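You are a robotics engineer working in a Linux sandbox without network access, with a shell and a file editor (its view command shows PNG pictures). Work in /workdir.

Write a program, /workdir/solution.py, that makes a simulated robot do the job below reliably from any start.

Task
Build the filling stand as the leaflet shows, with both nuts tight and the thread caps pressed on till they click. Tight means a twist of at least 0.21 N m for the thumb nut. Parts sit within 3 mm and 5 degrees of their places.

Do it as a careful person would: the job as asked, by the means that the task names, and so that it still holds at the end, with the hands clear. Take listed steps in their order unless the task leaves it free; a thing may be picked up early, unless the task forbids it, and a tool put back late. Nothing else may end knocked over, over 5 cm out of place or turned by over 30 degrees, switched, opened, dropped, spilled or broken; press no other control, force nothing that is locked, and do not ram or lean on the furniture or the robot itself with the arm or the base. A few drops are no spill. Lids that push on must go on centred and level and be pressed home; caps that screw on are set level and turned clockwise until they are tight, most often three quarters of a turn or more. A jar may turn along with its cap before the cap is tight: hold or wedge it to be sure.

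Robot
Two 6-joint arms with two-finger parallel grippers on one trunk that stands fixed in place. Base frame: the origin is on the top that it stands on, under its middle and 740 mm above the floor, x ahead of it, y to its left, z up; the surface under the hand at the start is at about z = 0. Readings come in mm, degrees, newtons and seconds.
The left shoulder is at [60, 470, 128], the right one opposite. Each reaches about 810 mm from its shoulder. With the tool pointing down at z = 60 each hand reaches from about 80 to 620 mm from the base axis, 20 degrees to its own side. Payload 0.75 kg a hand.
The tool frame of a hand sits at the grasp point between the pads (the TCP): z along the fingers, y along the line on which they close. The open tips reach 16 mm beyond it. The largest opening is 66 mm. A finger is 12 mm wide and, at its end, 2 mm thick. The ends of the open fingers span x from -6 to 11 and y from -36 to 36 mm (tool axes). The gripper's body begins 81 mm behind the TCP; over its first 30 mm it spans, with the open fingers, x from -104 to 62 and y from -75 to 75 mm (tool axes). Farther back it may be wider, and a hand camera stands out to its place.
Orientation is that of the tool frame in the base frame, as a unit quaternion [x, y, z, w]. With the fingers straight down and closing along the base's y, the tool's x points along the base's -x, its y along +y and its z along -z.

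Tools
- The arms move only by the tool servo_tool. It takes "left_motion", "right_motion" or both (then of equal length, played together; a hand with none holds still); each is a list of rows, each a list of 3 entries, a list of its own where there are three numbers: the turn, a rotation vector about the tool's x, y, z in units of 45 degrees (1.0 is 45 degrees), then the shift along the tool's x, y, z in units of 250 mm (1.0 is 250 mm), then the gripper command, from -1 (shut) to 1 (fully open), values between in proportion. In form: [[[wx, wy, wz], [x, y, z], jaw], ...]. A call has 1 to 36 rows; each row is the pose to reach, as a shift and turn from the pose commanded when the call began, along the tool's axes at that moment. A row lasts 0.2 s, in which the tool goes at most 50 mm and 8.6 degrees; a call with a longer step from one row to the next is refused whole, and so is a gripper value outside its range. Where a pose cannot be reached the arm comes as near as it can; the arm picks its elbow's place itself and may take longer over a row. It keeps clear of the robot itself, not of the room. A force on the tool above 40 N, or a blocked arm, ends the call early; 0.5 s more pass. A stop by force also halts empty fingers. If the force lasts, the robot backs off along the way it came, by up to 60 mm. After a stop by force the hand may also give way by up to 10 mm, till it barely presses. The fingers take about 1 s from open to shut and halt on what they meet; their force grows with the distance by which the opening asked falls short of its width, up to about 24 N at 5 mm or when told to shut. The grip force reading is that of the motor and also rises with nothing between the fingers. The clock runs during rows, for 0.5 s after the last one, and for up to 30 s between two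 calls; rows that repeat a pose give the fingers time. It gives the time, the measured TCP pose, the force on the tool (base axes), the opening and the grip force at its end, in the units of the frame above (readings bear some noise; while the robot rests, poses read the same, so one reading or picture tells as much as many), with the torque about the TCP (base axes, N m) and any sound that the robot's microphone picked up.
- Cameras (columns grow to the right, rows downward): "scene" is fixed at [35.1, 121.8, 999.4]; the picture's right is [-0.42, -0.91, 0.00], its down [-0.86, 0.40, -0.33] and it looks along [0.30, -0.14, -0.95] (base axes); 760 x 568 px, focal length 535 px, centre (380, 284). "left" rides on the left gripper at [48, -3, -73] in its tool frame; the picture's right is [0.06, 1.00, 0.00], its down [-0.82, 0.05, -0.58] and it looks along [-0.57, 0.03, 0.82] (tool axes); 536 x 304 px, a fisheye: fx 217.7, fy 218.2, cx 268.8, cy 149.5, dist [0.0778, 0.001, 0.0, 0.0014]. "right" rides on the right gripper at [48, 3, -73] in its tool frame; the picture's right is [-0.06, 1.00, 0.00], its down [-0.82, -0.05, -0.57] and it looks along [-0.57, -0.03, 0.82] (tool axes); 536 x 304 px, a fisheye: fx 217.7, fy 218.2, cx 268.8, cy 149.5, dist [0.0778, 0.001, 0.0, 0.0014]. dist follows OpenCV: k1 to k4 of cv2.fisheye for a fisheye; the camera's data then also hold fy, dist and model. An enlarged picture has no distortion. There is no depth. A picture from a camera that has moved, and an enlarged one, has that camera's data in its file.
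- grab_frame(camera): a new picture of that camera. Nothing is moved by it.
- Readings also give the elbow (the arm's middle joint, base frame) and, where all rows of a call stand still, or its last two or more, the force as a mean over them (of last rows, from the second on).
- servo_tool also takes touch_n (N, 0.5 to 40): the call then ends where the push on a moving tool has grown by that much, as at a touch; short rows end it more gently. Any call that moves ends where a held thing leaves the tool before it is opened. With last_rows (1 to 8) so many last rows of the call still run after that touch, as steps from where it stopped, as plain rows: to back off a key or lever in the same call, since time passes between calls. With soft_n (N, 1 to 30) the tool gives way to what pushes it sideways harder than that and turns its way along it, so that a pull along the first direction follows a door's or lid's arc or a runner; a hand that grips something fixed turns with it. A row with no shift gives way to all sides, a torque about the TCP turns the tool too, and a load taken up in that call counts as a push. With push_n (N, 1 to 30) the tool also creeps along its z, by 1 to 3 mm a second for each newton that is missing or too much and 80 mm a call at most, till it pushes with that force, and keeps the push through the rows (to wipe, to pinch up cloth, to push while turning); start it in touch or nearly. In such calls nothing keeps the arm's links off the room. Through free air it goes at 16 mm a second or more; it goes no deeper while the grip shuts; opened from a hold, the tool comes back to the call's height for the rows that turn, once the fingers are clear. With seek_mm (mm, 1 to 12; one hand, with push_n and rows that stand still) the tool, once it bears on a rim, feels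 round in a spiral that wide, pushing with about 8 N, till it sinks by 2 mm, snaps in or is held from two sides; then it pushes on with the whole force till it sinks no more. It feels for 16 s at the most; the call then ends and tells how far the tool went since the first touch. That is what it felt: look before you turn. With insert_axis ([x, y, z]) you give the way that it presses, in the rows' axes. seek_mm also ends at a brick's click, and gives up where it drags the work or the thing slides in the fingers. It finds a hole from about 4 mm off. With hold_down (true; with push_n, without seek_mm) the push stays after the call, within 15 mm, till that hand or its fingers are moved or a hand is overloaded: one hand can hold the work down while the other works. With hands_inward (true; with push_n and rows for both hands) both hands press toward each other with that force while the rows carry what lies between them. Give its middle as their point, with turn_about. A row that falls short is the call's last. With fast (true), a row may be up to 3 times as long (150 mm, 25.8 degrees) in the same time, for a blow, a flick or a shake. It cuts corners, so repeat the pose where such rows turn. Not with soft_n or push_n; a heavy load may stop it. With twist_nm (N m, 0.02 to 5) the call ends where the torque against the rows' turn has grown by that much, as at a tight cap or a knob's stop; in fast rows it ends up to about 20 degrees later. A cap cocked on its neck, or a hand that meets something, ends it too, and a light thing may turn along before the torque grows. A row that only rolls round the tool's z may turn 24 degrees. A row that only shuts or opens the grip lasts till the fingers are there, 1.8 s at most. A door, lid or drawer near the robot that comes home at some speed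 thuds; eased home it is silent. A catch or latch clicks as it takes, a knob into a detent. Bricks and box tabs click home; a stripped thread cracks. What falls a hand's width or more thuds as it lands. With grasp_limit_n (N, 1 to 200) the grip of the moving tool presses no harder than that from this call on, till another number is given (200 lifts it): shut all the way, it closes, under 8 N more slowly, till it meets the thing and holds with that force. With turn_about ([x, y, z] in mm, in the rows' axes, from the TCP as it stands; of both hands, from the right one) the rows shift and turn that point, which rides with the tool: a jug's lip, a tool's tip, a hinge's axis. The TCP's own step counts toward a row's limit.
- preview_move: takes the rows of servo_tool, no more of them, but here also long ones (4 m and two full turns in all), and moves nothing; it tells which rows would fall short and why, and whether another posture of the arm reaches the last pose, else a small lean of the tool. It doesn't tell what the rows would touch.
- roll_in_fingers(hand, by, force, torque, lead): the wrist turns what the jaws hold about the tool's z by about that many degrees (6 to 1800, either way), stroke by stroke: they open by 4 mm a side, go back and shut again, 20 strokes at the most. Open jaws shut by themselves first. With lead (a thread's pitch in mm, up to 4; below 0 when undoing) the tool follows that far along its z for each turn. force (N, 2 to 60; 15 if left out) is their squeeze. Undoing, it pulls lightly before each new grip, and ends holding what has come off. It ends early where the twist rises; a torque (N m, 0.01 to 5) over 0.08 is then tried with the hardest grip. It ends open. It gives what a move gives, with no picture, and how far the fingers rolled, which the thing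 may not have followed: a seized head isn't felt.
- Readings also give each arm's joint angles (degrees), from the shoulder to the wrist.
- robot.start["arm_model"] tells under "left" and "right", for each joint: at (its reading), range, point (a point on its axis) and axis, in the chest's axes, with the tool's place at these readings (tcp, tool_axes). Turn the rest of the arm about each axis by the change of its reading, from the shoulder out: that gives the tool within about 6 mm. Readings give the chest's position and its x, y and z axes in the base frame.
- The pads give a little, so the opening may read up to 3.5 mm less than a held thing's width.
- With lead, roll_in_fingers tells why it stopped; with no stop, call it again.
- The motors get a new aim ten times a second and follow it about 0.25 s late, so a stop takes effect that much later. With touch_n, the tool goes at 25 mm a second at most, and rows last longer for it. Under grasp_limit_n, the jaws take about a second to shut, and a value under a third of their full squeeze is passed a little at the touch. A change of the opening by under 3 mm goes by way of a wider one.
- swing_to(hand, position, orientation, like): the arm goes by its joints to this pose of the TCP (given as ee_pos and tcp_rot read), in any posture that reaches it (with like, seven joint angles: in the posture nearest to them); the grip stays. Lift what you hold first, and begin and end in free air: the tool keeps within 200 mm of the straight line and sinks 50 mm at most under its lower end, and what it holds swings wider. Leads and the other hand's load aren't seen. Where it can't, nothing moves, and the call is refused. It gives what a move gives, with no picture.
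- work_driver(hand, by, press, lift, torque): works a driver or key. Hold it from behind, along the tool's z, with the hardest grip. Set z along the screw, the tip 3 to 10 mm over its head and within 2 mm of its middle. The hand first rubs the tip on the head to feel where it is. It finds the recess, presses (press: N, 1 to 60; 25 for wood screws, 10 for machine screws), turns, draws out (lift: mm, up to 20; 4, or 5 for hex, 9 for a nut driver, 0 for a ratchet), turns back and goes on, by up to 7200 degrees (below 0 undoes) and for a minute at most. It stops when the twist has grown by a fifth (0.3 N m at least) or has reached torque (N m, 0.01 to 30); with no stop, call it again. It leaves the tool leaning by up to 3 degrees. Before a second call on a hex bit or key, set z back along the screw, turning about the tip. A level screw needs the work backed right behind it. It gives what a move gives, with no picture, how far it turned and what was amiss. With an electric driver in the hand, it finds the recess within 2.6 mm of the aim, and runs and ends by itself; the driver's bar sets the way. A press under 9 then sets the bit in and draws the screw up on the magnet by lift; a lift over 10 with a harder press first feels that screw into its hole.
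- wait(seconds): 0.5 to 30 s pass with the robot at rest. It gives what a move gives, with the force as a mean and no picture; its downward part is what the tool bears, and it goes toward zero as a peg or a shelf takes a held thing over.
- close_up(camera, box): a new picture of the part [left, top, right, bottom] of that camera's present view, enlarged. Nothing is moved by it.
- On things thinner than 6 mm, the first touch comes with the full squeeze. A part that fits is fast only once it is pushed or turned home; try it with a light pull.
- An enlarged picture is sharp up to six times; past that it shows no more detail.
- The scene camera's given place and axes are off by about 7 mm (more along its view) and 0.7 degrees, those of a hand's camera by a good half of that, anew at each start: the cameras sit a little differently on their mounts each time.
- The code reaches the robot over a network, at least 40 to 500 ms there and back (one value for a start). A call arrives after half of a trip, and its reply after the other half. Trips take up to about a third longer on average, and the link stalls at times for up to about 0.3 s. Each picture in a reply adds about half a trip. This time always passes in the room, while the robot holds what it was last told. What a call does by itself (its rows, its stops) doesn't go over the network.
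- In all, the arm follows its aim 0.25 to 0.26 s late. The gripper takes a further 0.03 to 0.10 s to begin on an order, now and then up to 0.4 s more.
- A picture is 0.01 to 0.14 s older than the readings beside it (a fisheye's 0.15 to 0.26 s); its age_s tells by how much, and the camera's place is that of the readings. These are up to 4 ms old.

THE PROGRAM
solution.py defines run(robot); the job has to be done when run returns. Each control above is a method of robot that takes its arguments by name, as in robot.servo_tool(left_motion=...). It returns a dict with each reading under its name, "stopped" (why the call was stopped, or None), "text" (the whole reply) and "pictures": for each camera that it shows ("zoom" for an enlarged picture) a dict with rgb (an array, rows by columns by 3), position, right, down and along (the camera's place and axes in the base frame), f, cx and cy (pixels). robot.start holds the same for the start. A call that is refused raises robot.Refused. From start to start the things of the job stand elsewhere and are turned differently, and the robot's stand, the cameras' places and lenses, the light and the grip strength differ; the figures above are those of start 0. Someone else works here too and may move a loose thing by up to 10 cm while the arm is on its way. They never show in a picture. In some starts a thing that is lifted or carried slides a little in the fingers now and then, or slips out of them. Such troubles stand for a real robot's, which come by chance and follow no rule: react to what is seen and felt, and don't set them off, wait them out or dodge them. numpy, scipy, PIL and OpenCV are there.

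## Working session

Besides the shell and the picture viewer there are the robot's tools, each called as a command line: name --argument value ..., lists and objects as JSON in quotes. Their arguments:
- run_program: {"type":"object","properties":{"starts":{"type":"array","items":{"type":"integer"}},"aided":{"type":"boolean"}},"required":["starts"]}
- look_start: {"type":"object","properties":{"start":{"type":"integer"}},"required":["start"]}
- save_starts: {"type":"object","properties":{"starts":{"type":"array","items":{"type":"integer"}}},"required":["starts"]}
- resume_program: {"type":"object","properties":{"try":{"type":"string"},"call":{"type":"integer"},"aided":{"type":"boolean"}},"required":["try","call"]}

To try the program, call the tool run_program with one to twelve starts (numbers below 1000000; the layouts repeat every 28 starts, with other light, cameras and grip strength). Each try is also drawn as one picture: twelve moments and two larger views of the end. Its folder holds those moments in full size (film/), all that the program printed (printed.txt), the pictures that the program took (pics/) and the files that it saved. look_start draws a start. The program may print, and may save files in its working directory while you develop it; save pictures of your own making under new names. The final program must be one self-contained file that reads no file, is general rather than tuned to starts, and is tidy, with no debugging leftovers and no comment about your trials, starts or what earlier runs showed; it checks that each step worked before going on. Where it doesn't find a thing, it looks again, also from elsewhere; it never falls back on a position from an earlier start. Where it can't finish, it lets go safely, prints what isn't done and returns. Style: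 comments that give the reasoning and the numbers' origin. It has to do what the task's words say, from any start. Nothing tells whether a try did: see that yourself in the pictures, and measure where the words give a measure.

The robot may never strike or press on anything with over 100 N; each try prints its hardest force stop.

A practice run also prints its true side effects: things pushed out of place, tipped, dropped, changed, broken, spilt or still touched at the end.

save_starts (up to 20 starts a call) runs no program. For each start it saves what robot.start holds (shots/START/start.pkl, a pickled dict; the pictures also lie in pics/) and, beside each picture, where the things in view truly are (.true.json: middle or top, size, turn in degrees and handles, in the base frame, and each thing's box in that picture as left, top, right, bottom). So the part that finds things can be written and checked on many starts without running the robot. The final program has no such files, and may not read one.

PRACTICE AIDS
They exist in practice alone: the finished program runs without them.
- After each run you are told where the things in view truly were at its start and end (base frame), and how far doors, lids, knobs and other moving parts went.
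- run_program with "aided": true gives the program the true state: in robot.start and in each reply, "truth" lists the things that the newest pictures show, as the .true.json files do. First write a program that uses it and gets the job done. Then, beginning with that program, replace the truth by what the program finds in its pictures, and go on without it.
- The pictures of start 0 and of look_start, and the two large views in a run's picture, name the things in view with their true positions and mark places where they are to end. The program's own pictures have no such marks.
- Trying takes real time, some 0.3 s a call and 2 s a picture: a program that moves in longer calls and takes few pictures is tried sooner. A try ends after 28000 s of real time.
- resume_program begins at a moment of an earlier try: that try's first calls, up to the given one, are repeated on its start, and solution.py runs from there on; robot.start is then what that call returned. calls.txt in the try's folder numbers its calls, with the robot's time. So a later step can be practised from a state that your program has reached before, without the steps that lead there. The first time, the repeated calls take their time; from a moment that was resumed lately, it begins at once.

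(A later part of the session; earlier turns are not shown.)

```bash
cd /workdir; cat src/g_plan.py
```

```text
# ------------------------------------------------------------------------------------ planning

PAD = np.array([3.0, 0, 11])        # the middle of a fingertip's pad, in tool axes
HOVER = 45.0                        # above a grasp: the fingers clear the part, the camera sees it
# The mast in the middle and the arms' feet.
FIXTURES = [Solid(np.vstack([circle(r, 0), circle(r, z)]) + y * Y)
            for y, r, z in ((0, 24, 700), (0, 55, 70), (470, 110, 30), (-470, 110, 30), (470, 70, 170), (-470, 70, 170))]


class Handling:
    """How a kind of part is held and fitted. A grip is the height of the fingertips on the part,
    its width there, and the tool's leans about the line on which the fingers close (degrees).
    `clear` and `entry` are the heights over its seat at which it is free, and meets the rim."""

    def __init__(self, grips, clear, entry, step=15):
        self.clear, self.entry = clear, entry
        tips, self.widths, self.leans = np.array([(z, w, lean * DEG) for z, w, leans in grips for lean in leans]).T
        middles = np.outer(tips + 6.5 * abs(np.sin(self.leans)) + 5 * np.cos(self.leans), Z)
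        self.grips = pose(middles, pointing_down(0.0, self.leans)) @ pose(-PAD)
        self.spins = pose(R=turn(2, np.arange(0, 360, step) * DEG))


HANDLING = {
    "tray": Handling([(5, 59, range(-20, 21, 5))], 24, 24, step=180),
    "rail": Handling([(-3, 40, range(-20, 21, 5))], 38, 38, step=180),
    "bottle": Handling([(139, 26, range(-20, 51, 10)), (92, 49, range(60, 101, 10))], 20, 20),
    "spacer": Handling([(32, 18, range(-20, 51, 10))], 88, 88),
    "nut": Handling([(6, 28, (0, 4, 8, 12, 20, 30, 40))], 30, 30),
    "cap": Handling([(3, 16, (0, 4, 8, 12, 20, 30, 40))], 10, 10),
    "funnel": Handling([(60, 56, range(-20, 91, 10))], 31, 12),
    "strainer": Handling([(8, 11.4, range(-10, 31, 10))], 22, 22),
    "lid": Handling([(13, 14.4, range(-20, 51, 10))], 6, 6),
}
Seat = collections.namedtuple("Seat", "holder T")
Plan = collections.namedtuple("Plan", "cost arm grip pick_spin seat place_spin")


class Room:
    """What an arm has to keep away from just now."""

    def __init__(self, world, arm, but=()):
        self.world, self.arm = world, arm
        solids = world.solids([p for p in world.placed() if p not in but and p.holder is not arm])
        solids += [(pose(), solid) for solid in FIXTURES]
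        solids += [solid for other in world.arms if other is not arm for solid in world.arm_solids(other)]
        self.solids = [(inv(T), solid, carry(T, solid.points).min(0), carry(T, solid.points).max(0)) for T, solid in solids]

    def cost(self, q, width, wanted, load=None):
        """Per posture, a cost that grows as gaps fall under the wanted one; 100 and more means
        a hit. `load` are the points of a held part, in tool axes."""
        world, arm = self.world, self.arm
        points, radii = arm_balls(arm, world.true_joints(arm, q), width)
        points = carry(world.foot(arm), points)
        if load is not None:
            points, radii = np.hstack([points, carry(world.tool(arm, q), load)]), np.r_[radii, np.zeros(len(load))]
        flat, sizes = points.reshape(-1, 3), np.tile(radii, len(q))
        gaps, columns, reach = flat[:, 2] - sizes, flat.T.copy(), sizes + wanted
        for back, solid, low, high in self.solids:
            near = np.flatnonzero((columns[1] > low[1] - reach) & (columns[1] < high[1] + reach) & (columns[2] < high[2] + reach))
            near = near[(columns[0, near] > low[0] - reach[near]) & (columns[0, near] < high[0] + reach[near])]
            if len(near):
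                gaps[near] = np.minimum(gaps[near], solid.distance(carry(back, flat[near])) - sizes[near])
        lack, clutter = ((1 - g.reshape(len(q), -1) / wanted).clip(0, 1.5) ** 2 for g in (gaps, world.clutter(flat) - sizes))
        return 3 * lack.max(1) + 0.3 * lack.sum(1) + 0.15 * clutter.sum(1) + 100 * (gaps.reshape(len(q), -1).min(1) < 0)


def open_for(width):
    return min(width + 14, WIDEST)


def grasp_costs(world, arm, part, T, holder, placing):
    """For each grip and spin, what speaks against taking or leaving the part so at pose T."""
    handling = HANDLING[part.kind]
    # A funnel's solid is filled, but the fingers do fit into it.
    room = Room(world, arm, [part] + [holder] * (part.kind == "strainer"))
    top = max(HOVER, handling.clear + 14) if holder else HOVER
    lifts = np.linspace(0, top, 2 + int(top / 40))
    q = world.posture(arm, raised((T @ handling.spins @ handling.grips[:, None])[:, :, None], lifts))
    able = (abs(np.diff(q, axis=2)) < 35 * DEG).all((2, 3))
    costs = np.full(able.shape, np.inf)
    for width in np.unique(handling.widths):
        some = able & (handling.widths == width)[:, None]
        if some.any():
            costs[some] = room.cost(q[some].reshape(-1, 6), open_for(width), 10.0).reshape(-1, len(lifts)).max(1)
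    # The wrist aims finely only while it is well bent, and a stretched elbow steers badly.
    awkward = (np.maximum(45 - q[..., 4] / DEG, 0) / 15) ** 2 + (np.maximum(36 - q[..., 2] / DEG, 0) / 10) ** 2
    awkward += (np.maximum(abs(q[..., 3]) / DEG - 30, 0) / 50) ** 2 + (q[..., 5] / (170 * DEG)) ** 2
    awkward += ((np.minimum(q - LOWEST, HIGHEST - q) < 4 * DEG).any(-1)) * 3.0
    lean = between(-(T @ handling.spins @ handling.grips[:, None])[..., :3, 2], Z)
    costs += np.nan_to_num(awkward).max(2) * (1.0 if placing else 0.5) + (lean / ((25 if placing else 35) * DEG)) ** 2
    return np.where(costs < 100, costs, np.inf)


def seat_pose(world, seat):
    return world.where(seat.holder) @ seat.T if seat.holder else seat.T


def join(arm, picks, seat, places):
    """The best plan from two tables of costs. The lean is kept, while a part may spin freely."""
    total = picks.min(1) + places.min(1)
    grip = total.argmin()
    return Plan(total[grip], arm, grip, picks[grip].argmin(), seat, places[grip].argmin())


def climb(world, arm, q):
    """Postures from q on, each 20 mm higher, as straight up as the arm's reach allows."""
    postures, weights = [q], np.repeat([1, 250.0], 3)
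    start = arm.tool(q)
    for height in np.arange(20.0, 400 - start[2, 3], 20):
        for _ in range(2):
            T, J = arm.tool(q), arm.jacobian(q) * weights
            miss = np.r_[start[:3, 3] + height * Z - T[:3, 3], to_twist(start @ inv(T))[3:]] * weights
            J[2] *= q[2] > LOWEST[2] + 4 * DEG
            q = np.clip(q + np.linalg.solve(J @ J.T + 200 * np.eye(6), J @ miss), LOWEST, HIGHEST)
        postures.append(q)
    return np.array(postures)


def route(world, arm, goal):
    """Joint waypoints to the goal: up, across and down, no higher than it takes to keep 25 mm off."""
    room, load = Room(world, arm), arm.load and carry(world.on_holder(arm.load), arm.load.shape.skin)
    cost = lambda q: room.cost(q, max(arm.width, arm.opening), 25.0, load)
    up, down = climb(world, arm, arm.q), climb(world, arm, goal)
    up_costs, down_costs = (np.cumsum(np.r_[0, cost(q)[1:] + 0.1]) for q in (up, down))
    best, best_cost = None, 100
    for i, j in sorted(itertools.product(range(0, len(up), 2), range(0, len(down), 2)), key=lambda ij: up_costs[ij[0]] + down_costs[ij[1]]):
        if up_costs[i] + down_costs[j] >= best_cost:
            break
        # A joint that swings the whole arm moves the hand by up to 10 mm a degree.
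        count = 2 + int((abs(up[i] - down[j]) / DEG * [10, 8, 6, 3, 3, 2]).max() / 18)
        total = up_costs[i] + down_costs[j] + cost(np.linspace(up[i], down[j], count)[1:]).sum()
        if total < best_cost:
            best, best_cost = np.vstack([up[1:i + 1], down[j::-1]]), total
    if best is None:
        raise Trouble(f"the {arm.side} arm finds no free way")
    return best
```

```bash
cd /workdir; cat src/h_hands.py; cat exp/trace.py; cat exp/e5.py; cat exp/dog.py
```

```text
# -------------------------------------------------------------------------------------- skills

class Hands:
    """Looking, taking a part and setting it down, with checks at every turn."""

    def __init__(self, robot):
        self.robot = robot
        self.arms = [Arm(robot, "right"), Arm(robot, "left")]
        self.world = World(self.arms, robot.start)

    def look(self, arm, target):
        """A picture from the hand, some 75 degrees wide, at the height of a point."""
        x, y, z = carry(inv(self.world.tool(arm) @ self.world.mounts[arm]), target[None])[0]
        lens = self.robot.start["pictures"][arm.side]
        row = int(np.clip(lens["cy"] + lens["f"] * np.arctan2(y, z), 20, 284))
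        reply = self.robot.close_up(camera=arm.side, box=[118, row - 20, 418, row + 20])
        return self.world.view(reply["pictures"]["zoom"], arm)

    def overlook(self, points=None):
        """A picture from the scene camera, enlarged to these points."""
        if points is None:
            return self.world.view(self.robot.grab_frame(camera="scene")["pictures"]["scene"])
        whole = self.world.view(self.robot.start["pictures"]["scene"])
        uv = whole.project(points)
        box = np.r_[np.clip(uv.min(0), 0, whole.size - 40), np.clip(uv.max(0), 40, whole.size)]
        return self.world.view(self.robot.close_up(camera="scene", box=box.astype(int).tolist())["pictures"]["zoom"])

    def move(self, arm, path, **options):
        if not np.isfinite(path).all():
            raise Trouble(f"that is out of the {arm.side} arm's reach")
        stopped = arm.follow(path, **options)
        if stopped:
            raise Trouble(f"the {arm.side} arm was stopped: {stopped}")

    def travel(self, arm, T):
        goal = self.world.posture(arm, T)
        if not np.isfinite(goal).all():
            raise Trouble(f"that is out of the {arm.side} arm's reach")
        self.move(arm, route(self.world, arm, goal))

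    def slide(self, arm, T, step=12.0):
        """Moves the tool in a straight line."""
        here = self.world.tool(arm)
        twist = to_twist(inv(here) @ T)
        shares = np.linspace(0, 1, 2 + int(norm(twist[:3]) / 20))[1:]
        self.move(arm, self.world.posture(arm, here @ from_twist(np.outer(shares, twist))), step=step)

    def lift(self, arm, height, step=16.0):
        self.move(arm, climb(self.world, arm, arm.q)[1:1 + int(np.ceil(height / 20))], step=step)

    def settle(self, arm, point, target, flat, steep, sink=0.0, heading=None):
        """Brings a point of the tool within `flat` mm of a target in plan and `steep` mm in height.
        Shoulder and elbow stick and then jump by millimetres, so the wrist does the fine work.
        With `sink`, the target lies about that far down the arc that the shoulder alone gives."""
        for _ in range(12):
            T, J = self.world.tool(arm), arm.jacobian(self.world.true_joints(arm, arm.q), point)
            miss = target - carry(T, point[None])[0]
            high = -miss[2] - sink
            miss -= J[1, :3] / J[1, 2] * (miss[2] if sink else miss[2] * (abs(high) > steep))
            swing = 0.0 if heading is None else np.cross(T[:3, :3] @ heading[0], heading[1])[2]
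            if abs(high) < steep and norm(miss[:2]) + 100 * abs(swing) < flat:
                return True
            change, wrist = np.zeros(6), [3, 4] + [5] * (heading is not None)
            change[1] = -high / J[1, 2] * (abs(high) > steep)
            change[wrist] = np.linalg.solve(J[wrist][:, [0, 1, 5][:len(wrist)]].T, np.r_[miss[:2], swing][:len(wrist)])
            self.nudge(arm, change)
        return False

    def nudge(self, arm, change):
        stopped = arm.nudge(change)
        if stopped:
            raise Trouble(f"the {arm.side} arm was stopped: {stopped}")

    def sink(self, arm, point, height):
        """Lowers a point of the tool to a height by the shoulder alone, in small pushes that stay
        gentle if it lands on something. Gives what is left of the way."""
        left = lambda: carry(self.world.tool(arm), point[None])[0, 2] - height
        idle = 0
        while left() > 0 and idle < 3:
            before = left()
            self.nudge(arm, np.eye(6)[1] * -(min(before, 2) + 0.8 * idle + 0.5) / arm.jacobian(arm.q, point)[1, 2])
            idle = idle + 1 if before - left() < 0.3 else 0
        return left()

    def sight(self, arm, parts, doubt=None):
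        """Fits the first part, and the others with it, to a new picture from the hand."""
        view = self.look(arm, carry(self.world.where(parts[0]), parts[0].shape.heart[None])[0])
        if doubt is not None:
            self.world.unsettle(parts[0], doubt)
        return self.world.fit(view, parts, np.r_[0.3, np.zeros(len(parts) - 1)])[0] >= 0.3

    def pick(self, part, plan):
        world, arm, handling = self.world, plan.arm, HANDLING[part.kind]
        grip, width = handling.grips[plan.grip], handling.widths[plan.grip]
        grasp = lambda: world.where(part) @ handling.spins[plan.pick_spin] @ grip
        arm.opening = open_for(width)
        self.travel(arm, raised(grasp(), HOVER))
        if not self.sight(arm, [part], spread(1, 0, 0)):
            part.T = None
            raise Trouble(f"the {part.name} is not where it was")
        self.slide(arm, raised(grasp(), 1.0))
        self.settle(arm, PAD, carry(grasp(), PAD[None])[0], 1.2, 1.5)
        held = inv(world.tool(arm)) @ grasp() @ inv(grip)
        arm.grip(0)
        if abs(arm.width - width + 1.5) > 4:
            arm.grip(open_for(width))
            raise Trouble(f"the fingers met {arm.width:.0f} mm instead of the {part.name}")
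        # The fingers centre it between them; along them it stays where it was.
        held[1, 3] -= carry(held, carry(grip, PAD[None]))[0, 1]
        world.put(part, held, np.array([1, 0.4, 0.8, 0.7 * DEG, 1.5 * DEG, 0.7 * DEG * bool(part.shape.boxes)]), arm)
        arm.load = part
        self.lift(arm, HOVER)

    def place(self, part, plan):
        world, arm, seat, handling = self.world, plan.arm, plan.seat, HANDLING[part.kind]
        seated = lambda: seat_pose(world, seat) @ handling.spins[plan.place_spin]
        over = lambda height: seated() @ pose(height * Z) @ inv(world.on_holder(part))
        stack = [p for p in world.placed() if p is seat.holder or isinstance(p.holder, Part) or p.kind == "base"]
        self.travel(arm, over(handling.clear + 14))
        self.sight(arm, [part] + stack)
        nose = world.on_holder(part)[:3, 3]
        heading = (world.on_holder(part)[:3, 0], seated()[:3, 0]) if part.shape.boxes else None
        rim = carry(seated(), handling.entry * Z[None])[0]
        self.slide(arm, over(handling.entry + 4))
        self.settle(arm, nose, rim, 0.3, 2.0, sink=4.0, heading=heading)
        if self.sink(arm, nose, rim[2] - 3) > 1:
            raise Trouble(f"the {part.name} does not go in")
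        self.slide(arm, over(1.0), step=8.0)
        self.sink(arm, nose, seated()[2, 3] + 0.5)
        self.release(part, plan)

    def release(self, part, plan):
        world, arm, seat, handling = self.world, plan.arm, plan.seat, HANDLING[part.kind]
        arm.grip(open_for(handling.widths[plan.grip]))
        arm.load = None
        world.put(part, seat.T, spread(1, 2, 1.5, 0.3 * bool(part.shape.boxes)), seat.holder)
        self.lift(arm, HOVER)
        self.sight(arm, [part] + [p for p in world.placed() if p is not part and (isinstance(p.holder, Part) or p.kind == "base")])


# ---- development only: cached survey, traces ----
import os as _os, pickle as _pk, time as _tm
np.set_printoptions(precision=2, suppress=True, linewidth=200)
START = int(_os.getcwd().split('start')[-1].split('_')[0].split('-')[0]) if 'start' in _os.getcwd() else 0
_LOG = open('trace.txt', 'w'); _N = [0]
def LOG(*a):
    print('%4d' % COUNT[0], *a, file=_LOG, flush=True)
def overlay(W, v, parts, tag):
    im = cv2.cvtColor(np.uint8(np.clip(cv2.cvtColor(v.lab, cv2.COLOR_Lab2RGB), 0, 1) * 255), cv2.COLOR_RGB2BGR)
    for i, (p, e) in enumerate(zip(parts, W.edges(v, parts, W.x))):
        for u in v.project(carry(W.where(p), e[:, :3])):
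            cv2.circle(im, tuple(np.round(u * 8).astype(int).tolist()), 5, (255, 0, 255) if i == 0 else (0, 255, 255), -1, cv2.LINE_AA, 3)
    cv2.imwrite('ov_%03d_%s.jpg' % (COUNT[0], tag), im)
def tw(T):
    t = to_twist(T); return np.r_[t[:3], t[3:] / DEG]
_fit = World.fit
TRACE_FITS = [False]
def _fit_t(s, view, parts, least=0.0):
    before = [s.on_holder(p) for p in parts]
    r = _fit(s, view, parts, least)
    if TRACE_FITS[0]:
        LOG('   fit', parts[0].name, 'held' if isinstance(parts[0].holder, Arm) else 'seated' if parts[0].holder else '', r[:5], 'moved', tw(inv(before[0]) @ s.on_holder(parts[0])))
        overlay(s, view, parts, parts[0].kind)
    return r
World.fit = _fit_t
_settle = Hands.settle
def _settle_t(s, arm, point, target, flat, steep, **k):
    n = COUNT[0]; m = lambda: carry(s.world.tool(arm), point[None])[0] - target
    a = m(); r = _settle(s, arm, point, target, flat, steep, **k); LOG('   settle', a, '->', m(), COUNT[0] - n, r); return r
Hands.settle = _settle_t
_sink = Hands.sink
def _sink_t(s, arm, point, height):
    n = COUNT[0]; m = lambda: carry(s.world.tool(arm), point[None])[0] - height * Z
    a = m(); r = _sink(s, arm, point, height); b = m(); LOG('   sink %.1f -> %.1f' % (a[2], r), 'side', (b - a)[:2], COUNT[0] - n, 'F', arm.force); return r
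Hands.sink = _sink_t
_slide = Hands.slide
def _slide_t(s, arm, T, step=12.0):
    _slide(s, arm, T, step); LOG('   slide miss', s.world.tool(arm)[:3, 3] - T[:3, 3], 'F', arm.force)
Hands.slide = _slide_t
_read = Arm.read
def _read_t(s, reply):
    _read(s, reply)
    extra = [l for l in reply['text'].split('\n') if not l.startswith(('time', 'left', 'right', 'chest', 'truth'))] if reply is not s.robot.start else []
    if extra or reply.get('stopped'): LOG('   !!', reply.get('stopped'), ' | '.join(extra)[:400])
Arm.read = _read_t
_grip = Arm.grip
def _grip_t(s, w):
    r = _grip(s, w); LOG('   grip', w, '->', s.width, s.reply[s.side + '_finger_force']); return r
Arm.grip = _grip_t
def cached_survey(H):
    x, P, parts = _pk.load(open('/workdir/tmp/w%d.pkl' % START, 'rb')); W = H.world
    for k, T, h in parts:
        p = W.add(k); p.T = T; p.hue = h
    W.x, W.P = x, P
    for a in H.arms:
        a.opening = 66
        a.follow(climb(W, a, a.q)[1:6]); a.regain_aim()
        a.follow([W.posture(a, pose([230, 530 * a.out, 330], pointing_down(10 * DEG * a.out)))])
    TRACE_FITS[0] = True


def run(robot):
    H=Hands(robot); W=H.world; cached_survey(H); of=lambda k:[p for p in W.parts if p.kind==k]
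    base,tray,rail=W.parts[:3]
    steps=[(tray,Seat(base,pose(PLATE*Z)))]+[(b,Seat(tray,pose([x,0,2]))) for b,x in zip(of('bottle'),POCKETS)]
    steps+=[(b,Seat(base,pose([x,0,SHOULDER]))) for b,x in zip(of('spacer'),POSTS)]+[(rail,Seat(base,pose((SHOULDER+50)*Z)))]
    last=None
    try:
      for part,seat in steps:
        t0=_tm.process_time()
        plan=min((join(a,grasp_costs(W,a,part,W.where(part),None,False),seat,grasp_costs(W,a,part,seat_pose(W,seat),seat.holder,True)) for a in H.arms),key=lambda p:p.cost)
        LOG(part.name,W.where(part)[:3,3].round(),plan.arm.side,'cost %.1f lean %.0f'%(plan.cost,HANDLING[part.kind].leans[plan.grip]/DEG),'cpu %.1f'%(_tm.process_time()-t0),'t',plan.arm.reply['time'])
        if not np.isfinite(plan.cost): continue
        if last and last is not plan.arm: H.travel(last,pose([230,530*last.out,330],pointing_down(10*DEG*last.out)))
        last=plan.arm
        H.pick(part,plan); H.place(part,plan)
    except Trouble as e:
        LOG('TROUBLE',e); print(e)


# ---- development only: bounds the real time of a try and logs every call ----
import signal as _signal, time as _time, pickle as _pickle
class _Late(BaseException):
    pass
def _slim(r):
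    r = dict(r)
    r['pictures'] = {k: {a: b for a, b in v.items() if a != 'rgb'} for k, v in (r.get('pictures') or {}).items()}
    return r
class _Guard:
    def __init__(self, robot, limit):
        self.__dict__.update(inner=robot, end=_time.time() + limit, start=robot.start, Refused=robot.Refused, out=open('calls.pkl', 'wb'))
        _pickle.dump(('start', {}, _slim(robot.start), _time.time()), self.out)
    def __getattr__(self, name):
        f = getattr(self.inner, name)
        def call(**k):
            if _time.time() > self.end:
                raise _Late('real-time limit of the development build')
            _signal.alarm(600)
            COUNT[0] += 1
            try:
                r = f(**k)
            except self.Refused as e:
                _pickle.dump((name, k, str(e), _time.time()), self.out); self.out.flush()
                raise
            _pickle.dump((name, k, _slim(r), _time.time()), self.out); self.out.flush()
            return r
        return call
COUNT = [0]
_run = run
def run(robot):
    def late(*a):
        raise _Late('no progress for 600 s')
    _signal.signal(_signal.SIGALRM, late)
    _signal.alarm(600)
    t0 = _time.time()
    try:
        _run(_Guard(robot, DOG_LIMIT))
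    except _Late as e:
        print('WATCHDOG', e)
    finally:
        _signal.alarm(0)
        print('real %.0f s, cpu %.0f s, %d calls' % (_time.time() - t0, _time.process_time(), COUNT[0]))
```

```bash
cd /workdir; cat src/c_shapes.py src/d_view.py
```

```text
# -------------------------------------------------------------------------------------- shapes

class Solid:
    """A convex body as planes. Slanted planes that only touch it are added, so that the
    largest height over the planes is close to the true distance at corners too."""

    def __init__(self, points):
        self.points = np.array(points, float)
        slanted = unit(np.array([v for v in itertools.product((-1.0, 0, 1), repeat=3) if any(v)]))
        normals = np.unique(np.vstack([ConvexHull(self.points).equations[:, :3], slanted]).round(3), axis=0)
        self.normals, self.offsets = normals, (self.points @ normals.T).max(0)
        self.middle = (self.points.min(0) + self.points.max(0)) / 2
        self.radius = norm(self.points - self.middle, axis=1).max()

    def distance(self, points):
        return (points @ self.normals.T - self.offsets).max(-1)

    def hides(self, points, eye, grown):
        """Whether the line of sight from each point to the eye passes through it."""
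        here = points @ self.normals.T - self.offsets - grown
        there = self.normals @ eye - self.offsets - grown
        crossing = here / (here - there + 1e-9)
        enters, leaves = np.where(here > 0, crossing, 0).max(1), np.where(there > 0, crossing, 1).min(1)
        return (enters < leaves) & ~((here > 0) & (there > 0)).any(1)


def block(xs, ys, zs):
    return Solid(list(itertools.product(xs, ys, zs)))


def circle(r, z, x=0.0, count=16):
    a = (np.arange(count) + 0.5) * 2 * np.pi / count
    return np.c_[x + r * np.cos(a), r * np.sin(a), z + 0 * a]


def segment(a, b, spacing=4.0):
    """Edge samples are rows of a point and the piece of edge that it stands for."""
    a, b = np.array(a, float), np.array(b, float)
    count = max(3, int(norm(b - a) / spacing))
    return np.c_[a + np.outer(np.arange(count) + 0.5, b - a) / count, np.tile((b - a) / count, (count, 1))]


class Shape:
    """A part in its own axes (z up, origin under its middle): edges to see, solids to avoid.
    rings: (r, z, x); cones: (r0, z0, r1, z1, x), with outlines; boxes: three (from, to);
    behind: boxes that show no edges."""

    def __init__(self, rings=(), cones=(), boxes=(), behind=(), clear=False):
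        self.rings, self.cones, self.boxes, self.clear = rings, cones, boxes, clear
        self.solids = [block(*box) for box in (*boxes, *behind)]
        self.solids += [Solid(np.vstack([circle(r0, z0, *x), circle(r1, z1, *x)])) for r0, z0, r1, z1, *x in cones]
        edges = []
        for r, z, *x in rings:
            points = circle(r, z, *x, count=max(24, int(2 * r)))
            edges.append(np.c_[points, (np.roll(points, -1, 0) - np.roll(points, 1, 0)) / 2])
        for box in boxes:
            corners = np.array(list(itertools.product(*box)), float)
            edges += [segment(a, b, 6) for a, b in itertools.combinations(corners, 2) if (a != b).sum() == 1]
        self.edges = edges
        points = np.vstack([solid.points for solid in self.solids])
        self.height, self.reach = points[:, 2].max(), norm(points[:, :2], axis=1).max()
        self.widest = max(cones, key=lambda cone: cone[0] + cone[2], default=(0, 0, 0, 0))[:4]
        self.heart = Z * (self.widest[1] + self.widest[3]) / 2
        # Points all over the surface stand in for the part while it is carried.
        self.skin = np.vstack([e[::2, :3] for e in edges[len(rings):]] + [
            circle(r0 + t * (r1 - r0), z0 + t * (z1 - z0), *x, count=10)
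            for r0, z0, r1, z1, *x in cones for t in np.linspace(0, 1, 2 + int((z1 - z0) / 30))])

    def outlines(self, eye):
        """The two lines along which each cone turns away from the eye."""
        found = []
        for r0, z0, r1, z1, *x in self.cones:
            axis = X * sum(x)
            away = eye - axis
            cosine = (r0 + (r1 - r0) * (eye[2] - z0) / (z1 - z0)) / (norm(away[:2]) + 1e-9)
            lines = []
            for side in (1, -1) if abs(cosine) < 0.95 else ():
                out = turn(2, np.arctan2(away[1], away[0]) + side * np.arccos(cosine)) @ X
                lines.append(segment(axis + r0 * out + z0 * Z, axis + r1 * out + z1 * Z, 3))
            found.append(np.vstack(lines) if lines else np.zeros((0, 6)))
        return found

    def seen_from(self, eye):
        edges = np.vstack(self.edges + self.outlines(eye))
        for solid in () if self.clear else self.solids:
            edges = edges[~solid.hides(edges[:, :3], eye, -0.1)]
        return edges


# Sizes of the parts, measured in enlarged pictures from many sides.
POSTS, PINS, POCKETS = (-128.0, 128.0), (-104.0, 104.0), (-68.0, 0.0, 68.0)
PLATE, PIN_TOP, SHOULDER, STUD_TOP = 14.0, 38.0, 133.5, 221.3
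SHAPES = {
    "leaflet": Shape(boxes=[((-210, 210), (0, 3), (0, 320))], behind=[((-205, 205), (3, 170), (0, 300))]),
    "base": Shape(
        rings=[(r, z, x) for x in POSTS for r, z in ((8, PLATE), (8, SHOULDER), (3.5, STUD_TOP))],
        cones=[(r, z0, r, z1, x) for x in POSTS for r, z0, z1 in ((8, PLATE, SHOULDER), (4, SHOULDER, STUD_TOP))]
        + [(3, PLATE, 3, PIN_TOP - 4, x) for x in PINS],
        boxes=[((-150, 150), (-45, 45), (0, PLATE))]),
    "tray": Shape(rings=[(25.4, 22, x) for x in POCKETS] + [(3.5, 22, x) for x in PINS],
                  boxes=[((-113, 113), (-29.5, 29.5), (0, 22))]),
    "rail": Shape(rings=[(12.1, 8, x) for x in POCKETS] + [(4.5, 8, x) for x in POSTS],
                  boxes=[((-145, 145), (-20, 20), (0, 8))]),
    "bottle": Shape(rings=[(24, 1), (15.7, 135), (13, 154)], clear=True,
                    cones=[(24.5, 0, 24.5, 116), (24.5, 116, 15.7, 135), (13, 135, 13, 154)]),
    "spacer": Shape(rings=[(9, 0), (9, 50), (4.75, 50)], cones=[(9, 0, 9, 50)]),
    "nut": Shape(rings=[(13.9, 6), (13.9, 16), (4.5, 16)], cones=[(8, 0, 8, 6), (13.9, 6, 13.9, 16)]),
    "cap": Shape(rings=[(8, 0), (8, 12)], cones=[(8, 0, 8, 12)]),
    "funnel": Shape(rings=[(5, 0), (16.3, 31), (28, 53), (28, 78), (25, 78)],
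                    cones=[(5, 0, 6.5, 19), (10.8, 22, 10.8, 31), (16.3, 31, 16.3, 33), (14, 33, 28, 53), (28, 53, 28, 78)]),
    "strainer": Shape(rings=[(24.3, 0), (24.3, 8.5), (5.6, 18)], cones=[(24.3, 0, 24.3, 8.5), (5.7, 8.5, 5.7, 18)]),
    "lid": Shape(rings=[(29, 6), (29, 9), (7.2, 9), (7.2, 25.5)],
                 cones=[(24, 0, 24, 6), (29, 6, 29, 9), (7.2, 9, 7.2, 25.5)]),
}

# The gripper in tool axes, from side views. A finger is a wedge: its y counts from half the
# opening, and its inner face slants away from the other finger.
FINGER = np.array([[x, y, z] for z, xs, ys in ((16, (-3.5, 9.5), (0, 2)), (-28, (-21, 19), (5, 24)),
                                               (-46, (-29, 25), (7, 28)), (-72, (-21, 19), (7, 28)))
                   for x in xs for y in ys], float)
FINGERS = {side: Solid(FINGER * [1, side, 1]) for side in (1, -1)}
HAND_SOLIDS = [block((-25, 25), (-75, 75), (-100, -72)), block((-104, 30), (-28, 28), (-135, -88)),
               block((-30, 30), (-32, 32), (-225, -100))]
FOREARM_SOLID = block((-35, 35), (-40, 40), (-30, FOREARM))
UPPER_ARM_SOLID = block((-35, 85), (-50, 50), (0, 330))
# The same as balls (x, y, z, radius), to measure how far the moving arm is from the solids.
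FINGER_BALLS = np.array([(x, y, z, r) for z, y, r, xs in (
    (14, 1.5, 2, (-2, 3, 8)), (8, 3, 2.5, (-4, 3, 9)), (0, 5.5, 4, (-6, 2, 9)), (-11, 9, 6, (-9, 10)),
    (-26, 14, 10, (-11, 10)), (-45, 17, 12, (-18, 0, 15)), (-62, 17, 12, (-10, 10))) for x in xs], float)
BODY_BALLS = np.array([(x, y, -85, 17) for x in (-10, 10) for y in (-62, -38, -13, 13, 38, 62)]
                      + [(50, 0, -82, 13), (31, 0, -87, 12), (-86, 9, -113, 25), (-86, -9, -113, 25),
                         (-45, 0, -115, 25), (-10, 0, -120, 36), (0, 0, -160, 38), (0, 0, -200, 42)], float)


def arm_solids(arm, q, width):
    """Poses and solids of an arm, the fingers first."""
    elbow, _, fore, T = arm.chain(q)
    return ([(T @ pose(side * width / 2 * Y), solid) for side, solid in FINGERS.items()]
            + [(T, solid) for solid in HAND_SOLIDS]
            + [(pose(elbow, fore), FOREARM_SOLID), (pose(arm.shoulder, turn(2, q[0]) @ turn(1, q[1])), UPPER_ARM_SOLID)])


def arm_balls(arm, q, width):
    """Middles and radii of an arm's balls, the fingers first, for an array of postures."""
    elbow, wrist, _, T = arm.chain(q)
    finger = FINGER_BALLS + [0, width / 2, 0, 0]
    hand = np.vstack([finger, finger * [1, -1, 1, 1], BODY_BALLS])
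    along = np.linspace(0.15, 1, 6)[:, None]
    forearm = wrist[..., None, :] + along * (elbow - wrist)[..., None, :]
    return np.concatenate([carry(T, hand[:, :3]), forearm], -2), np.r_[hand[:, 3], [42.0] * 6]


# ------------------------------------------------------------------------------------ pictures

def camera_pose(picture):
    axes = np.array([picture["right"], picture["down"], picture["along"]]).T
    return pose(picture["position"], Rotation.from_matrix(axes).as_matrix())


def sample(image, uv):
    """Bilinear look-up of an array of pixel places; zero outside."""
    count = uv.size // 2
    places = np.zeros((count // 512 + 1, 512, 2), np.float32)       # remap takes maps of limited size
    places.reshape(-1, 2)[:count] = uv.reshape(-1, 2)
    values = cv2.remap(image, places, None, cv2.INTER_LINEAR).reshape((-1,) + image.shape[2:])
    return values[:count].reshape(uv.shape[:-1] + image.shape[2:])


def along_edges(field, u, v):
    """From an edge field: 1 where an edge runs along (u, v), -1 across, 0 on plain or busy ground."""
    return (field[..., 0] * (v * v - u * u) - 2 * field[..., 1] * u * v) / (u * u + v * v + 1e-9)


class View:
    """A picture without distortion. For a hand's camera, q and width are the arm's state."""

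    def __init__(self, picture, arm=None, q=None, width=None):
        self.arm, self.q, self.width = arm, q, width
        self.others, self.free, self.bare = [], None, None
        self.given = self.T = camera_pose(picture)
        self.f, self.centre = picture["f"], np.array([picture["cx"], picture["cy"]]) - 0.5
        if "rgb" in picture:
            lab = cv2.cvtColor(np.asarray(picture["rgb"], np.float32) / 255, cv2.COLOR_RGB2Lab)
            self.lab = cv2.GaussianBlur(lab, (0, 0), 0.6)
            self.size = np.array(lab.shape[1::-1])
            # Edges as a field of doubled angles, so that their sign doesn't count. It saturates
            # at a few times the picture's grain: a clear bottle's edge counts like a dark one.
            gx, gy = cv2.Sobel(self.lab, -1, 1, 0) / 8, cv2.Sobel(self.lab, -1, 0, 1) / 8
            field = np.dstack([(gx * gx - gy * gy).sum(2), 2 * (gx * gy).sum(2)])
            strength = norm(field, axis=2, keepdims=True)
            self.faint = max(0.8, 3 * np.sqrt(np.quantile(strength[::4, ::4], 0.3)))
            self.field = field / (strength + np.float32(self.faint ** 2))

    def pixels(self, points):
        """Where points given in the camera's axes appear."""
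        return points[..., :2] * (self.f / np.maximum(points[..., 2:], 1e-3)) + self.centre

    def project(self, points):
        return self.pixels((points - self.T[:3, 3]) @ self.T[:3, :3])

    def inside(self, uv):
        return ((uv > 3) & (uv < self.size - 4)).all(-1)

    def agreement(self, uv, tangents, blur):
        return along_edges(sample(cv2.GaussianBlur(self.field, (0, 0), blur), uv), tangents[..., 0], tangents[..., 1])

    def nearest_edges(self, uv, normals, reach):
        """The way along each normal to the best edge within reach, and how clear that is."""
        steps = np.arange(-int(reach) - 2, int(reach) + 3)
        line = uv[:, None] + steps[:, None] * normals[:, None]
        along = normals[:, None, ::-1] * [1, -1]
        profile = sum(sample(self.lab, line + k * along) for k in (-1, 0, 1)) / 3
        slope = norm(profile[:, 2:] - profile[:, :-2], axis=2) / 2
        before, peak, after, steps = slope[:, :-2], slope[:, 1:-1], slope[:, 2:], steps[2:-2]
        merit = (peak >= before) * (peak > after) * np.sqrt(peak) * np.exp(-(steps / reach) ** 2)
        best = np.arange(len(uv)), merit.argmax(1)
        before, peak, after = before[best], peak[best], after[best]
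        way = steps[best[1]] + np.clip((before - after) / np.minimum(2 * (before - 2 * peak + after), -1e-6), -1, 1)
        clear = along_edges(sample(self.field, uv + way[:, None] * normals), normals[:, 1], -normals[:, 0])
        return way, np.maximum(clear, 0) ** 2 * (merit[best] > 0)
```

```bash
cd /workdir; cat src/e_world.py
```

```text
# --------------------------------------------------------------------------------------- world

def spread(xy, z, tilt, spin=0.0):
    """Standard deviations of a pose's six numbers, from millimetres and degrees."""
    return np.array([xy, xy, z, tilt * DEG, tilt * DEG, spin * DEG])


# An arm's readings are off by a constant in each joint (most at the wrist), by a sag that grows
# with the lever, by a small rest that changes over some 40 degrees of travel, and by where its
# foot truly stands. The cameras' doubts are those that the robot's description gives.
OFFSET_DOUBT = np.array([0.7, 0.6, 0.6, 2.0, 2.0, 2.4]) * DEG
SAG_DOUBT, DRIFT_DOUBT, DRIFT_LENGTH = np.full(6, 0.3 * DEG), np.full(6, 0.1 * DEG), 40 * DEG
FOOT_DOUBT, MOUNT_DOUBT, SCENE_DOUBT = spread(6, 2, 0.2), spread(2.8, 5, 0.35, 0.35), spread(6, 10, 0.6, 0.6)
Errors = collections.namedtuple("Errors", "offset sag drift foot mount")


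class Part:
    """A thing whose pose is a part of the filter's state. It rests on the table (holder None),
    on another part, or in an arm's hand, and T is its pose on that holder (None if lost)."""

    def __init__(self, kind, slots):
        self.kind, self.name, self.shape, self.slots = kind, kind, SHAPES[kind], slots
        self.holder = self.T = self.hue = None


class World:
    """The Kalman filter over the errors of arms and cameras and the poses of all parts."""

    def __init__(self, arms, start):
        self.arms, self.parts, self.dice = arms, [], np.random.default_rng(0)
        self.x, self.P = np.zeros(0), np.zeros((0, 0))
        self.clutter = lambda points: np.full(len(points), np.inf)
        self.scene = self.new_slots(SCENE_DOUBT)
        self.errors, self.mounts, self.drifted_at = {}, {}, {}
        for arm in arms:
            self.errors[arm] = Errors(*map(self.new_slots, (OFFSET_DOUBT, SAG_DOUBT, DRIFT_DOUBT, FOOT_DOUBT, MOUNT_DOUBT)))
            self.mounts[arm] = inv(arm.tool(arm.q)) @ camera_pose(start["pictures"][arm.side])
            self.drifted_at[arm] = arm.q

    def new_slots(self, doubt):
        slots = len(self.x) + np.arange(6)
        self.x, self.P = np.pad(self.x, (0, 6)), np.pad(self.P, (0, 6))
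        self.P[slots, slots] = doubt ** 2
        return slots

    def add(self, kind):
        self.parts.append(Part(kind, self.new_slots(np.zeros(6))))
        return self.parts[-1]

    def placed(self):
        """The parts whose place is known."""
        known = lambda part: part.T is not None and (not isinstance(part.holder, Part) or known(part.holder))
        return [part for part in self.parts if known(part)]

    def put(self, part, T, doubt, holder=None):
        """Starts the part's estimate anew, at a pose on its holder."""
        part.T, part.holder = T, holder
        self.x[part.slots] = self.P[part.slots] = self.P[:, part.slots] = 0
        self.P[part.slots, part.slots] = doubt ** 2

    def unsettle(self, part, doubt):
        self.P[part.slots, part.slots] += doubt ** 2

    def true_joints(self, arm, q, x=None):
        x, slots = self.x if x is None else x, self.errors[arm]
        return q + x[..., slots.offset] + x[..., slots.drift] + x[..., slots.sag] * arm.lever(q)

    def foot(self, arm, x=None):
        shift = from_twist((self.x if x is None else x)[..., self.errors[arm].foot])
        return pose(arm.shoulder) @ shift @ pose(-arm.shoulder)

    def tool(self, arm, q=None, x=None):
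        """Where the tool truly is when the joints read q."""
        return self.foot(arm, x) @ arm.tool(self.true_joints(arm, arm.q if q is None else q, x))

    def posture(self, arm, T):
        """What the joints must read so that the tool truly is at T; NaN if they can't."""
        q = arm.solve(inv(self.foot(arm)) @ T)
        q = 2 * q - self.true_joints(arm, q)
        return np.where(((q > LOWEST) & (q < HIGHEST)).all(-1, keepdims=True), q, np.nan)

    def arm_solids(self, arm, x=None):
        foot = self.foot(arm, x)
        return [(foot @ T, solid) for T, solid in arm_solids(arm, self.true_joints(arm, arm.q, x), arm.width)]

    def camera(self, view, x):
        if view.arm is None:
            return view.given @ from_twist(x[..., self.scene])
        return self.tool(view.arm, view.q, x) @ self.mounts[view.arm] @ from_twist(x[..., self.errors[view.arm].mount])

    def on_holder(self, part, x=None):
        return part.T @ from_twist((self.x if x is None else x)[..., part.slots])

    def where(self, part, x=None):
        T = self.on_holder(part, x)
        if isinstance(part.holder, Arm):
            return self.tool(part.holder, None, x) @ T
        return self.where(part.holder, x) @ T if part.holder else T

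    def view(self, picture, arm=None):
        if arm is None:
            view = View(picture)
        else:
            # The camera's place is read more finely than the tool's, and at the picture's time.
            q = arm.q
            for _ in range(2):
                T = arm.tool(q)
                miss = to_twist(inv(T) @ camera_pose(picture) @ inv(self.mounts[arm])).reshape(2, 3) @ T[:3, :3].T
                weighted = arm.jacobian(q) * np.repeat([1, 100.0 ** 2], 3)
                q = q + np.linalg.solve(weighted @ arm.jacobian(q).T + 25 * np.eye(6), weighted @ miss.ravel())
            arm.q = q
            view = View(picture, arm, q, arm.width)
        view.T = self.camera(view, self.x)
        view.others = [solid for other in self.arms if other is not arm for solid in self.arm_solids(other)]
        return view

    def screens(self, view, x=None):
        """The arms as they stood in the picture; of the camera's own arm only the fingers show."""
        if view.arm is None:
            return view.others
        T = self.tool(view.arm, view.q, x)
        return view.others + [(T @ pose(side * view.width / 2 * Y), solid) for side, solid in FINGERS.items()]

    def solids(self, parts, x=None):
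        return [(T, solid) for part in parts for T in [self.where(part, x)] for solid in part.shape.solids]

    def vacant(self, points):
        """Which points lie in no known part."""
        return np.all([solid.distance(carry(inv(T), points)) > 1 for T, solid in self.solids(self.placed())], 0)

    def visible(self, view, points, x=None, but=()):
        """Which points (base frame) are in the picture and behind no arm or opaque part."""
        eye, seen = view.T[:3, 3], view.inside(view.project(points))
        rays = unit(points - eye)
        opaque = self.solids([p for p in self.placed() if not p.shape.clear and p not in but], x)
        # The arms are grown a little, as their edges must not be taken for those of a part.
        for grown, solids in ((1.0, self.screens(view, x)), (-0.1, opaque)):
            for T, solid in solids:
                to = carry(T, solid.middle[None])[0] - eye
                near = np.flatnonzero(seen & (to @ to - (rays @ to) ** 2 < (solid.radius + 2) ** 2))
                if len(near):
                    back = inv(T)
                    seen[near] = ~solid.hides(carry(back, points[near]), carry(back, eye[None])[0], grown)
        return seen

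    def edges(self, view, parts, x):
        """Each part's edge samples that this view should show."""
        view.T = self.camera(view, x)
        poses = [self.where(part, x) for part in parts]
        edges = [part.shape.seen_from((inv(T) @ view.T)[:3, 3]) for part, T in zip(parts, poses)]
        seen = self.visible(view, np.vstack([carry(T, e[:, :3]) for T, e in zip(poses, edges)]), x)
        return [e[s] for e, s in zip(edges, np.split(seen, np.cumsum([len(e) for e in edges])))]

    def relative(self, view, parts, x):
        back = inv(self.camera(view, x))
        return np.stack([back @ self.where(part, x) for part in parts], -3)

    def linearise(self, view, parts, x):
        """The parts' poses in the camera's axes, and how their twists depend on the state."""
        T = self.relative(view, parts, np.vstack([x, x + 1e-5 * np.eye(len(x))]))
        D = inv(T[0]) @ T[1:] / 1e-5
        H = np.concatenate([D[..., :3, 3], (D[..., [2, 0, 1], [1, 2, 0]] - D[..., [1, 2, 0], [2, 0, 1]]) / 2], -1)
        return T[0], H.reshape(len(x), -1).T

    def drift(self, view):
        slots = self.errors[view.arm].drift
        kept = np.exp(-norm(view.q - self.drifted_at[view.arm]) / DRIFT_LENGTH)
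        self.drifted_at[view.arm] = view.q
        self.x[slots] *= kept
        self.P[slots] *= kept
        self.P[:, slots] *= kept
        self.P[slots, slots] += (1 - kept ** 2) * DRIFT_DOUBT ** 2

    def rough_fit(self, view, parts):
        """Where the state's doubt spans more than a few pixels, the nearest edges are the wrong
        ones. So states are drawn within that doubt and bred on ever sharper edge fields."""
        H = self.linearise(view, parts, self.x)[1]
        scale = np.tile([1, 1, 1, 100, 100, 100], len(parts))[:, None] * H
        sizes, ways = np.linalg.eigh(scale @ self.P @ scale.T)
        modes = (self.P @ scale.T @ ways[:, sizes > 0.01] / np.sqrt(sizes[sizes > 0.01])).T
        edges = self.edges(view, parts, self.x)
        thin = 1 + sum(map(len, edges)) // 220
        edges = [e[::thin] for e in edges]

        def pixels(draws, ahead=0.0):
            T = self.relative(view, parts, self.x + draws @ modes)
            return np.hstack([view.pixels(carry(T[:, i], e[:, :3] + ahead * e[:, 3:])) for i, e in enumerate(edges)])

        best = np.zeros((1, len(modes)))
        uv = pixels(best)
        if uv.shape[1] < 8 or not len(modes):
            return self.x
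        tangents = pixels(best, 1.0) - uv
        weight = np.minimum(norm(tangents, axis=-1), 4)
        doubt = np.median(norm(pixels(self.dice.normal(size=(30, len(modes)))) - uv, axis=-1))
        jitter = 1.3
        while jitter * doubt > 1.6:
            count = 1200 if len(best) == 1 and doubt > 8 else 400
            draws = np.vstack([best, np.resize(best, (count, len(modes))) + jitter * self.dice.normal(size=(count, len(modes)))])
            blur = max(1.0, jitter * doubt / 8)
            merit = (view.agreement(pixels(draws), tangents, blur) * weight).sum(1) / weight.sum()
            merit -= 0.004 * merit.max() * (draws ** 2).sum(1) * min(1, 6 / len(modes))
            best, jitter = draws[np.argsort(-merit)[:25]], jitter * 0.5
        return self.x + best[0] @ modes

    def fit(self, view, parts, least=0.0):
        """Fits the parts' edges to the picture. Gives each part's share of edges that were found
        (NaN if it is out of sight), and keeps the result unless a share is under `least`."""
        if view.arm:
            self.drift(view)
        x = self.rough_fit(view, parts)
        for step, reach in enumerate((5, 4, 3, 2.5, 2, 2)):
            if step % 2 == 0:
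                edges = self.edges(view, parts, x)
                H = self.linearise(view, parts, x)[1]
                PH = self.P @ H.T
            information, pull, shares = np.zeros((len(H), len(H))), np.zeros(len(H)), np.full(len(parts), np.nan)
            for i, (T, e) in enumerate(zip(self.relative(view, parts, x), edges)):
                if len(e) < 8:
                    continue
                rows, way, weight, shares[i] = self.measure(view, T, e, reach)
                own = slice(6 * i, 6 * i + 6)
                information[own, own] = rows.T @ (rows * weight[:, None])
                pull[own] = rows.T @ (weight * (way + rows @ H[own] @ (x - self.x)))
            gain = PH @ np.linalg.inv(np.eye(len(H)) + information @ H @ PH)
            x = self.x + gain @ pull
        if not (shares < least).any():
            self.x, self.P = x, self.P - gain @ information @ PH.T
            self.P = (self.P + self.P.T) / 2
        view.T = self.camera(view, self.x)
        return shares

    @staticmethod
    def measure(view, T, edges, reach):
        """Per edge sample: how a twist of the part moves it across the edge, how far off the
        edge was found, and the weight of that. Then the share of samples that lie on an edge."""
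        points = carry(T, edges[:, :3])
        uv = view.pixels(points)
        tangents = view.pixels(points + edges[:, 3:] @ T[:3, :3].T) - uv
        normals = unit(tangents[:, ::-1] * [1, -1])
        zoom = view.f / points[:, 2:]
        across = (np.c_[normals, -(normals * points[:, :2]).sum(1) / points[:, 2]] * zoom) @ T[:3, :3]
        way, clear = view.nearest_edges(uv, normals, reach)
        # An edge is placed to 0.4 pixels and the model is true to 0.2 mm. Neighbouring samples
        # err alike, so a part counts as 25 independent ones at the most.
        noise = 0.4 ** 2 + (0.2 * zoom[:, 0]) ** 2
        length = np.minimum(norm(tangents, axis=1) / 6, 1)
        weight = length * clear / (1 + way ** 2 / (noise * reach)) ** 2
        share = (length * np.minimum(2 * clear, 1) * (way ** 2 < 5 * noise)).sum() / length.sum()
        return np.c_[across, np.cross(edges[:, :3], across)], way, weight * min(1, 25 / (weight.sum() + 1e-9)) / noise, share
```

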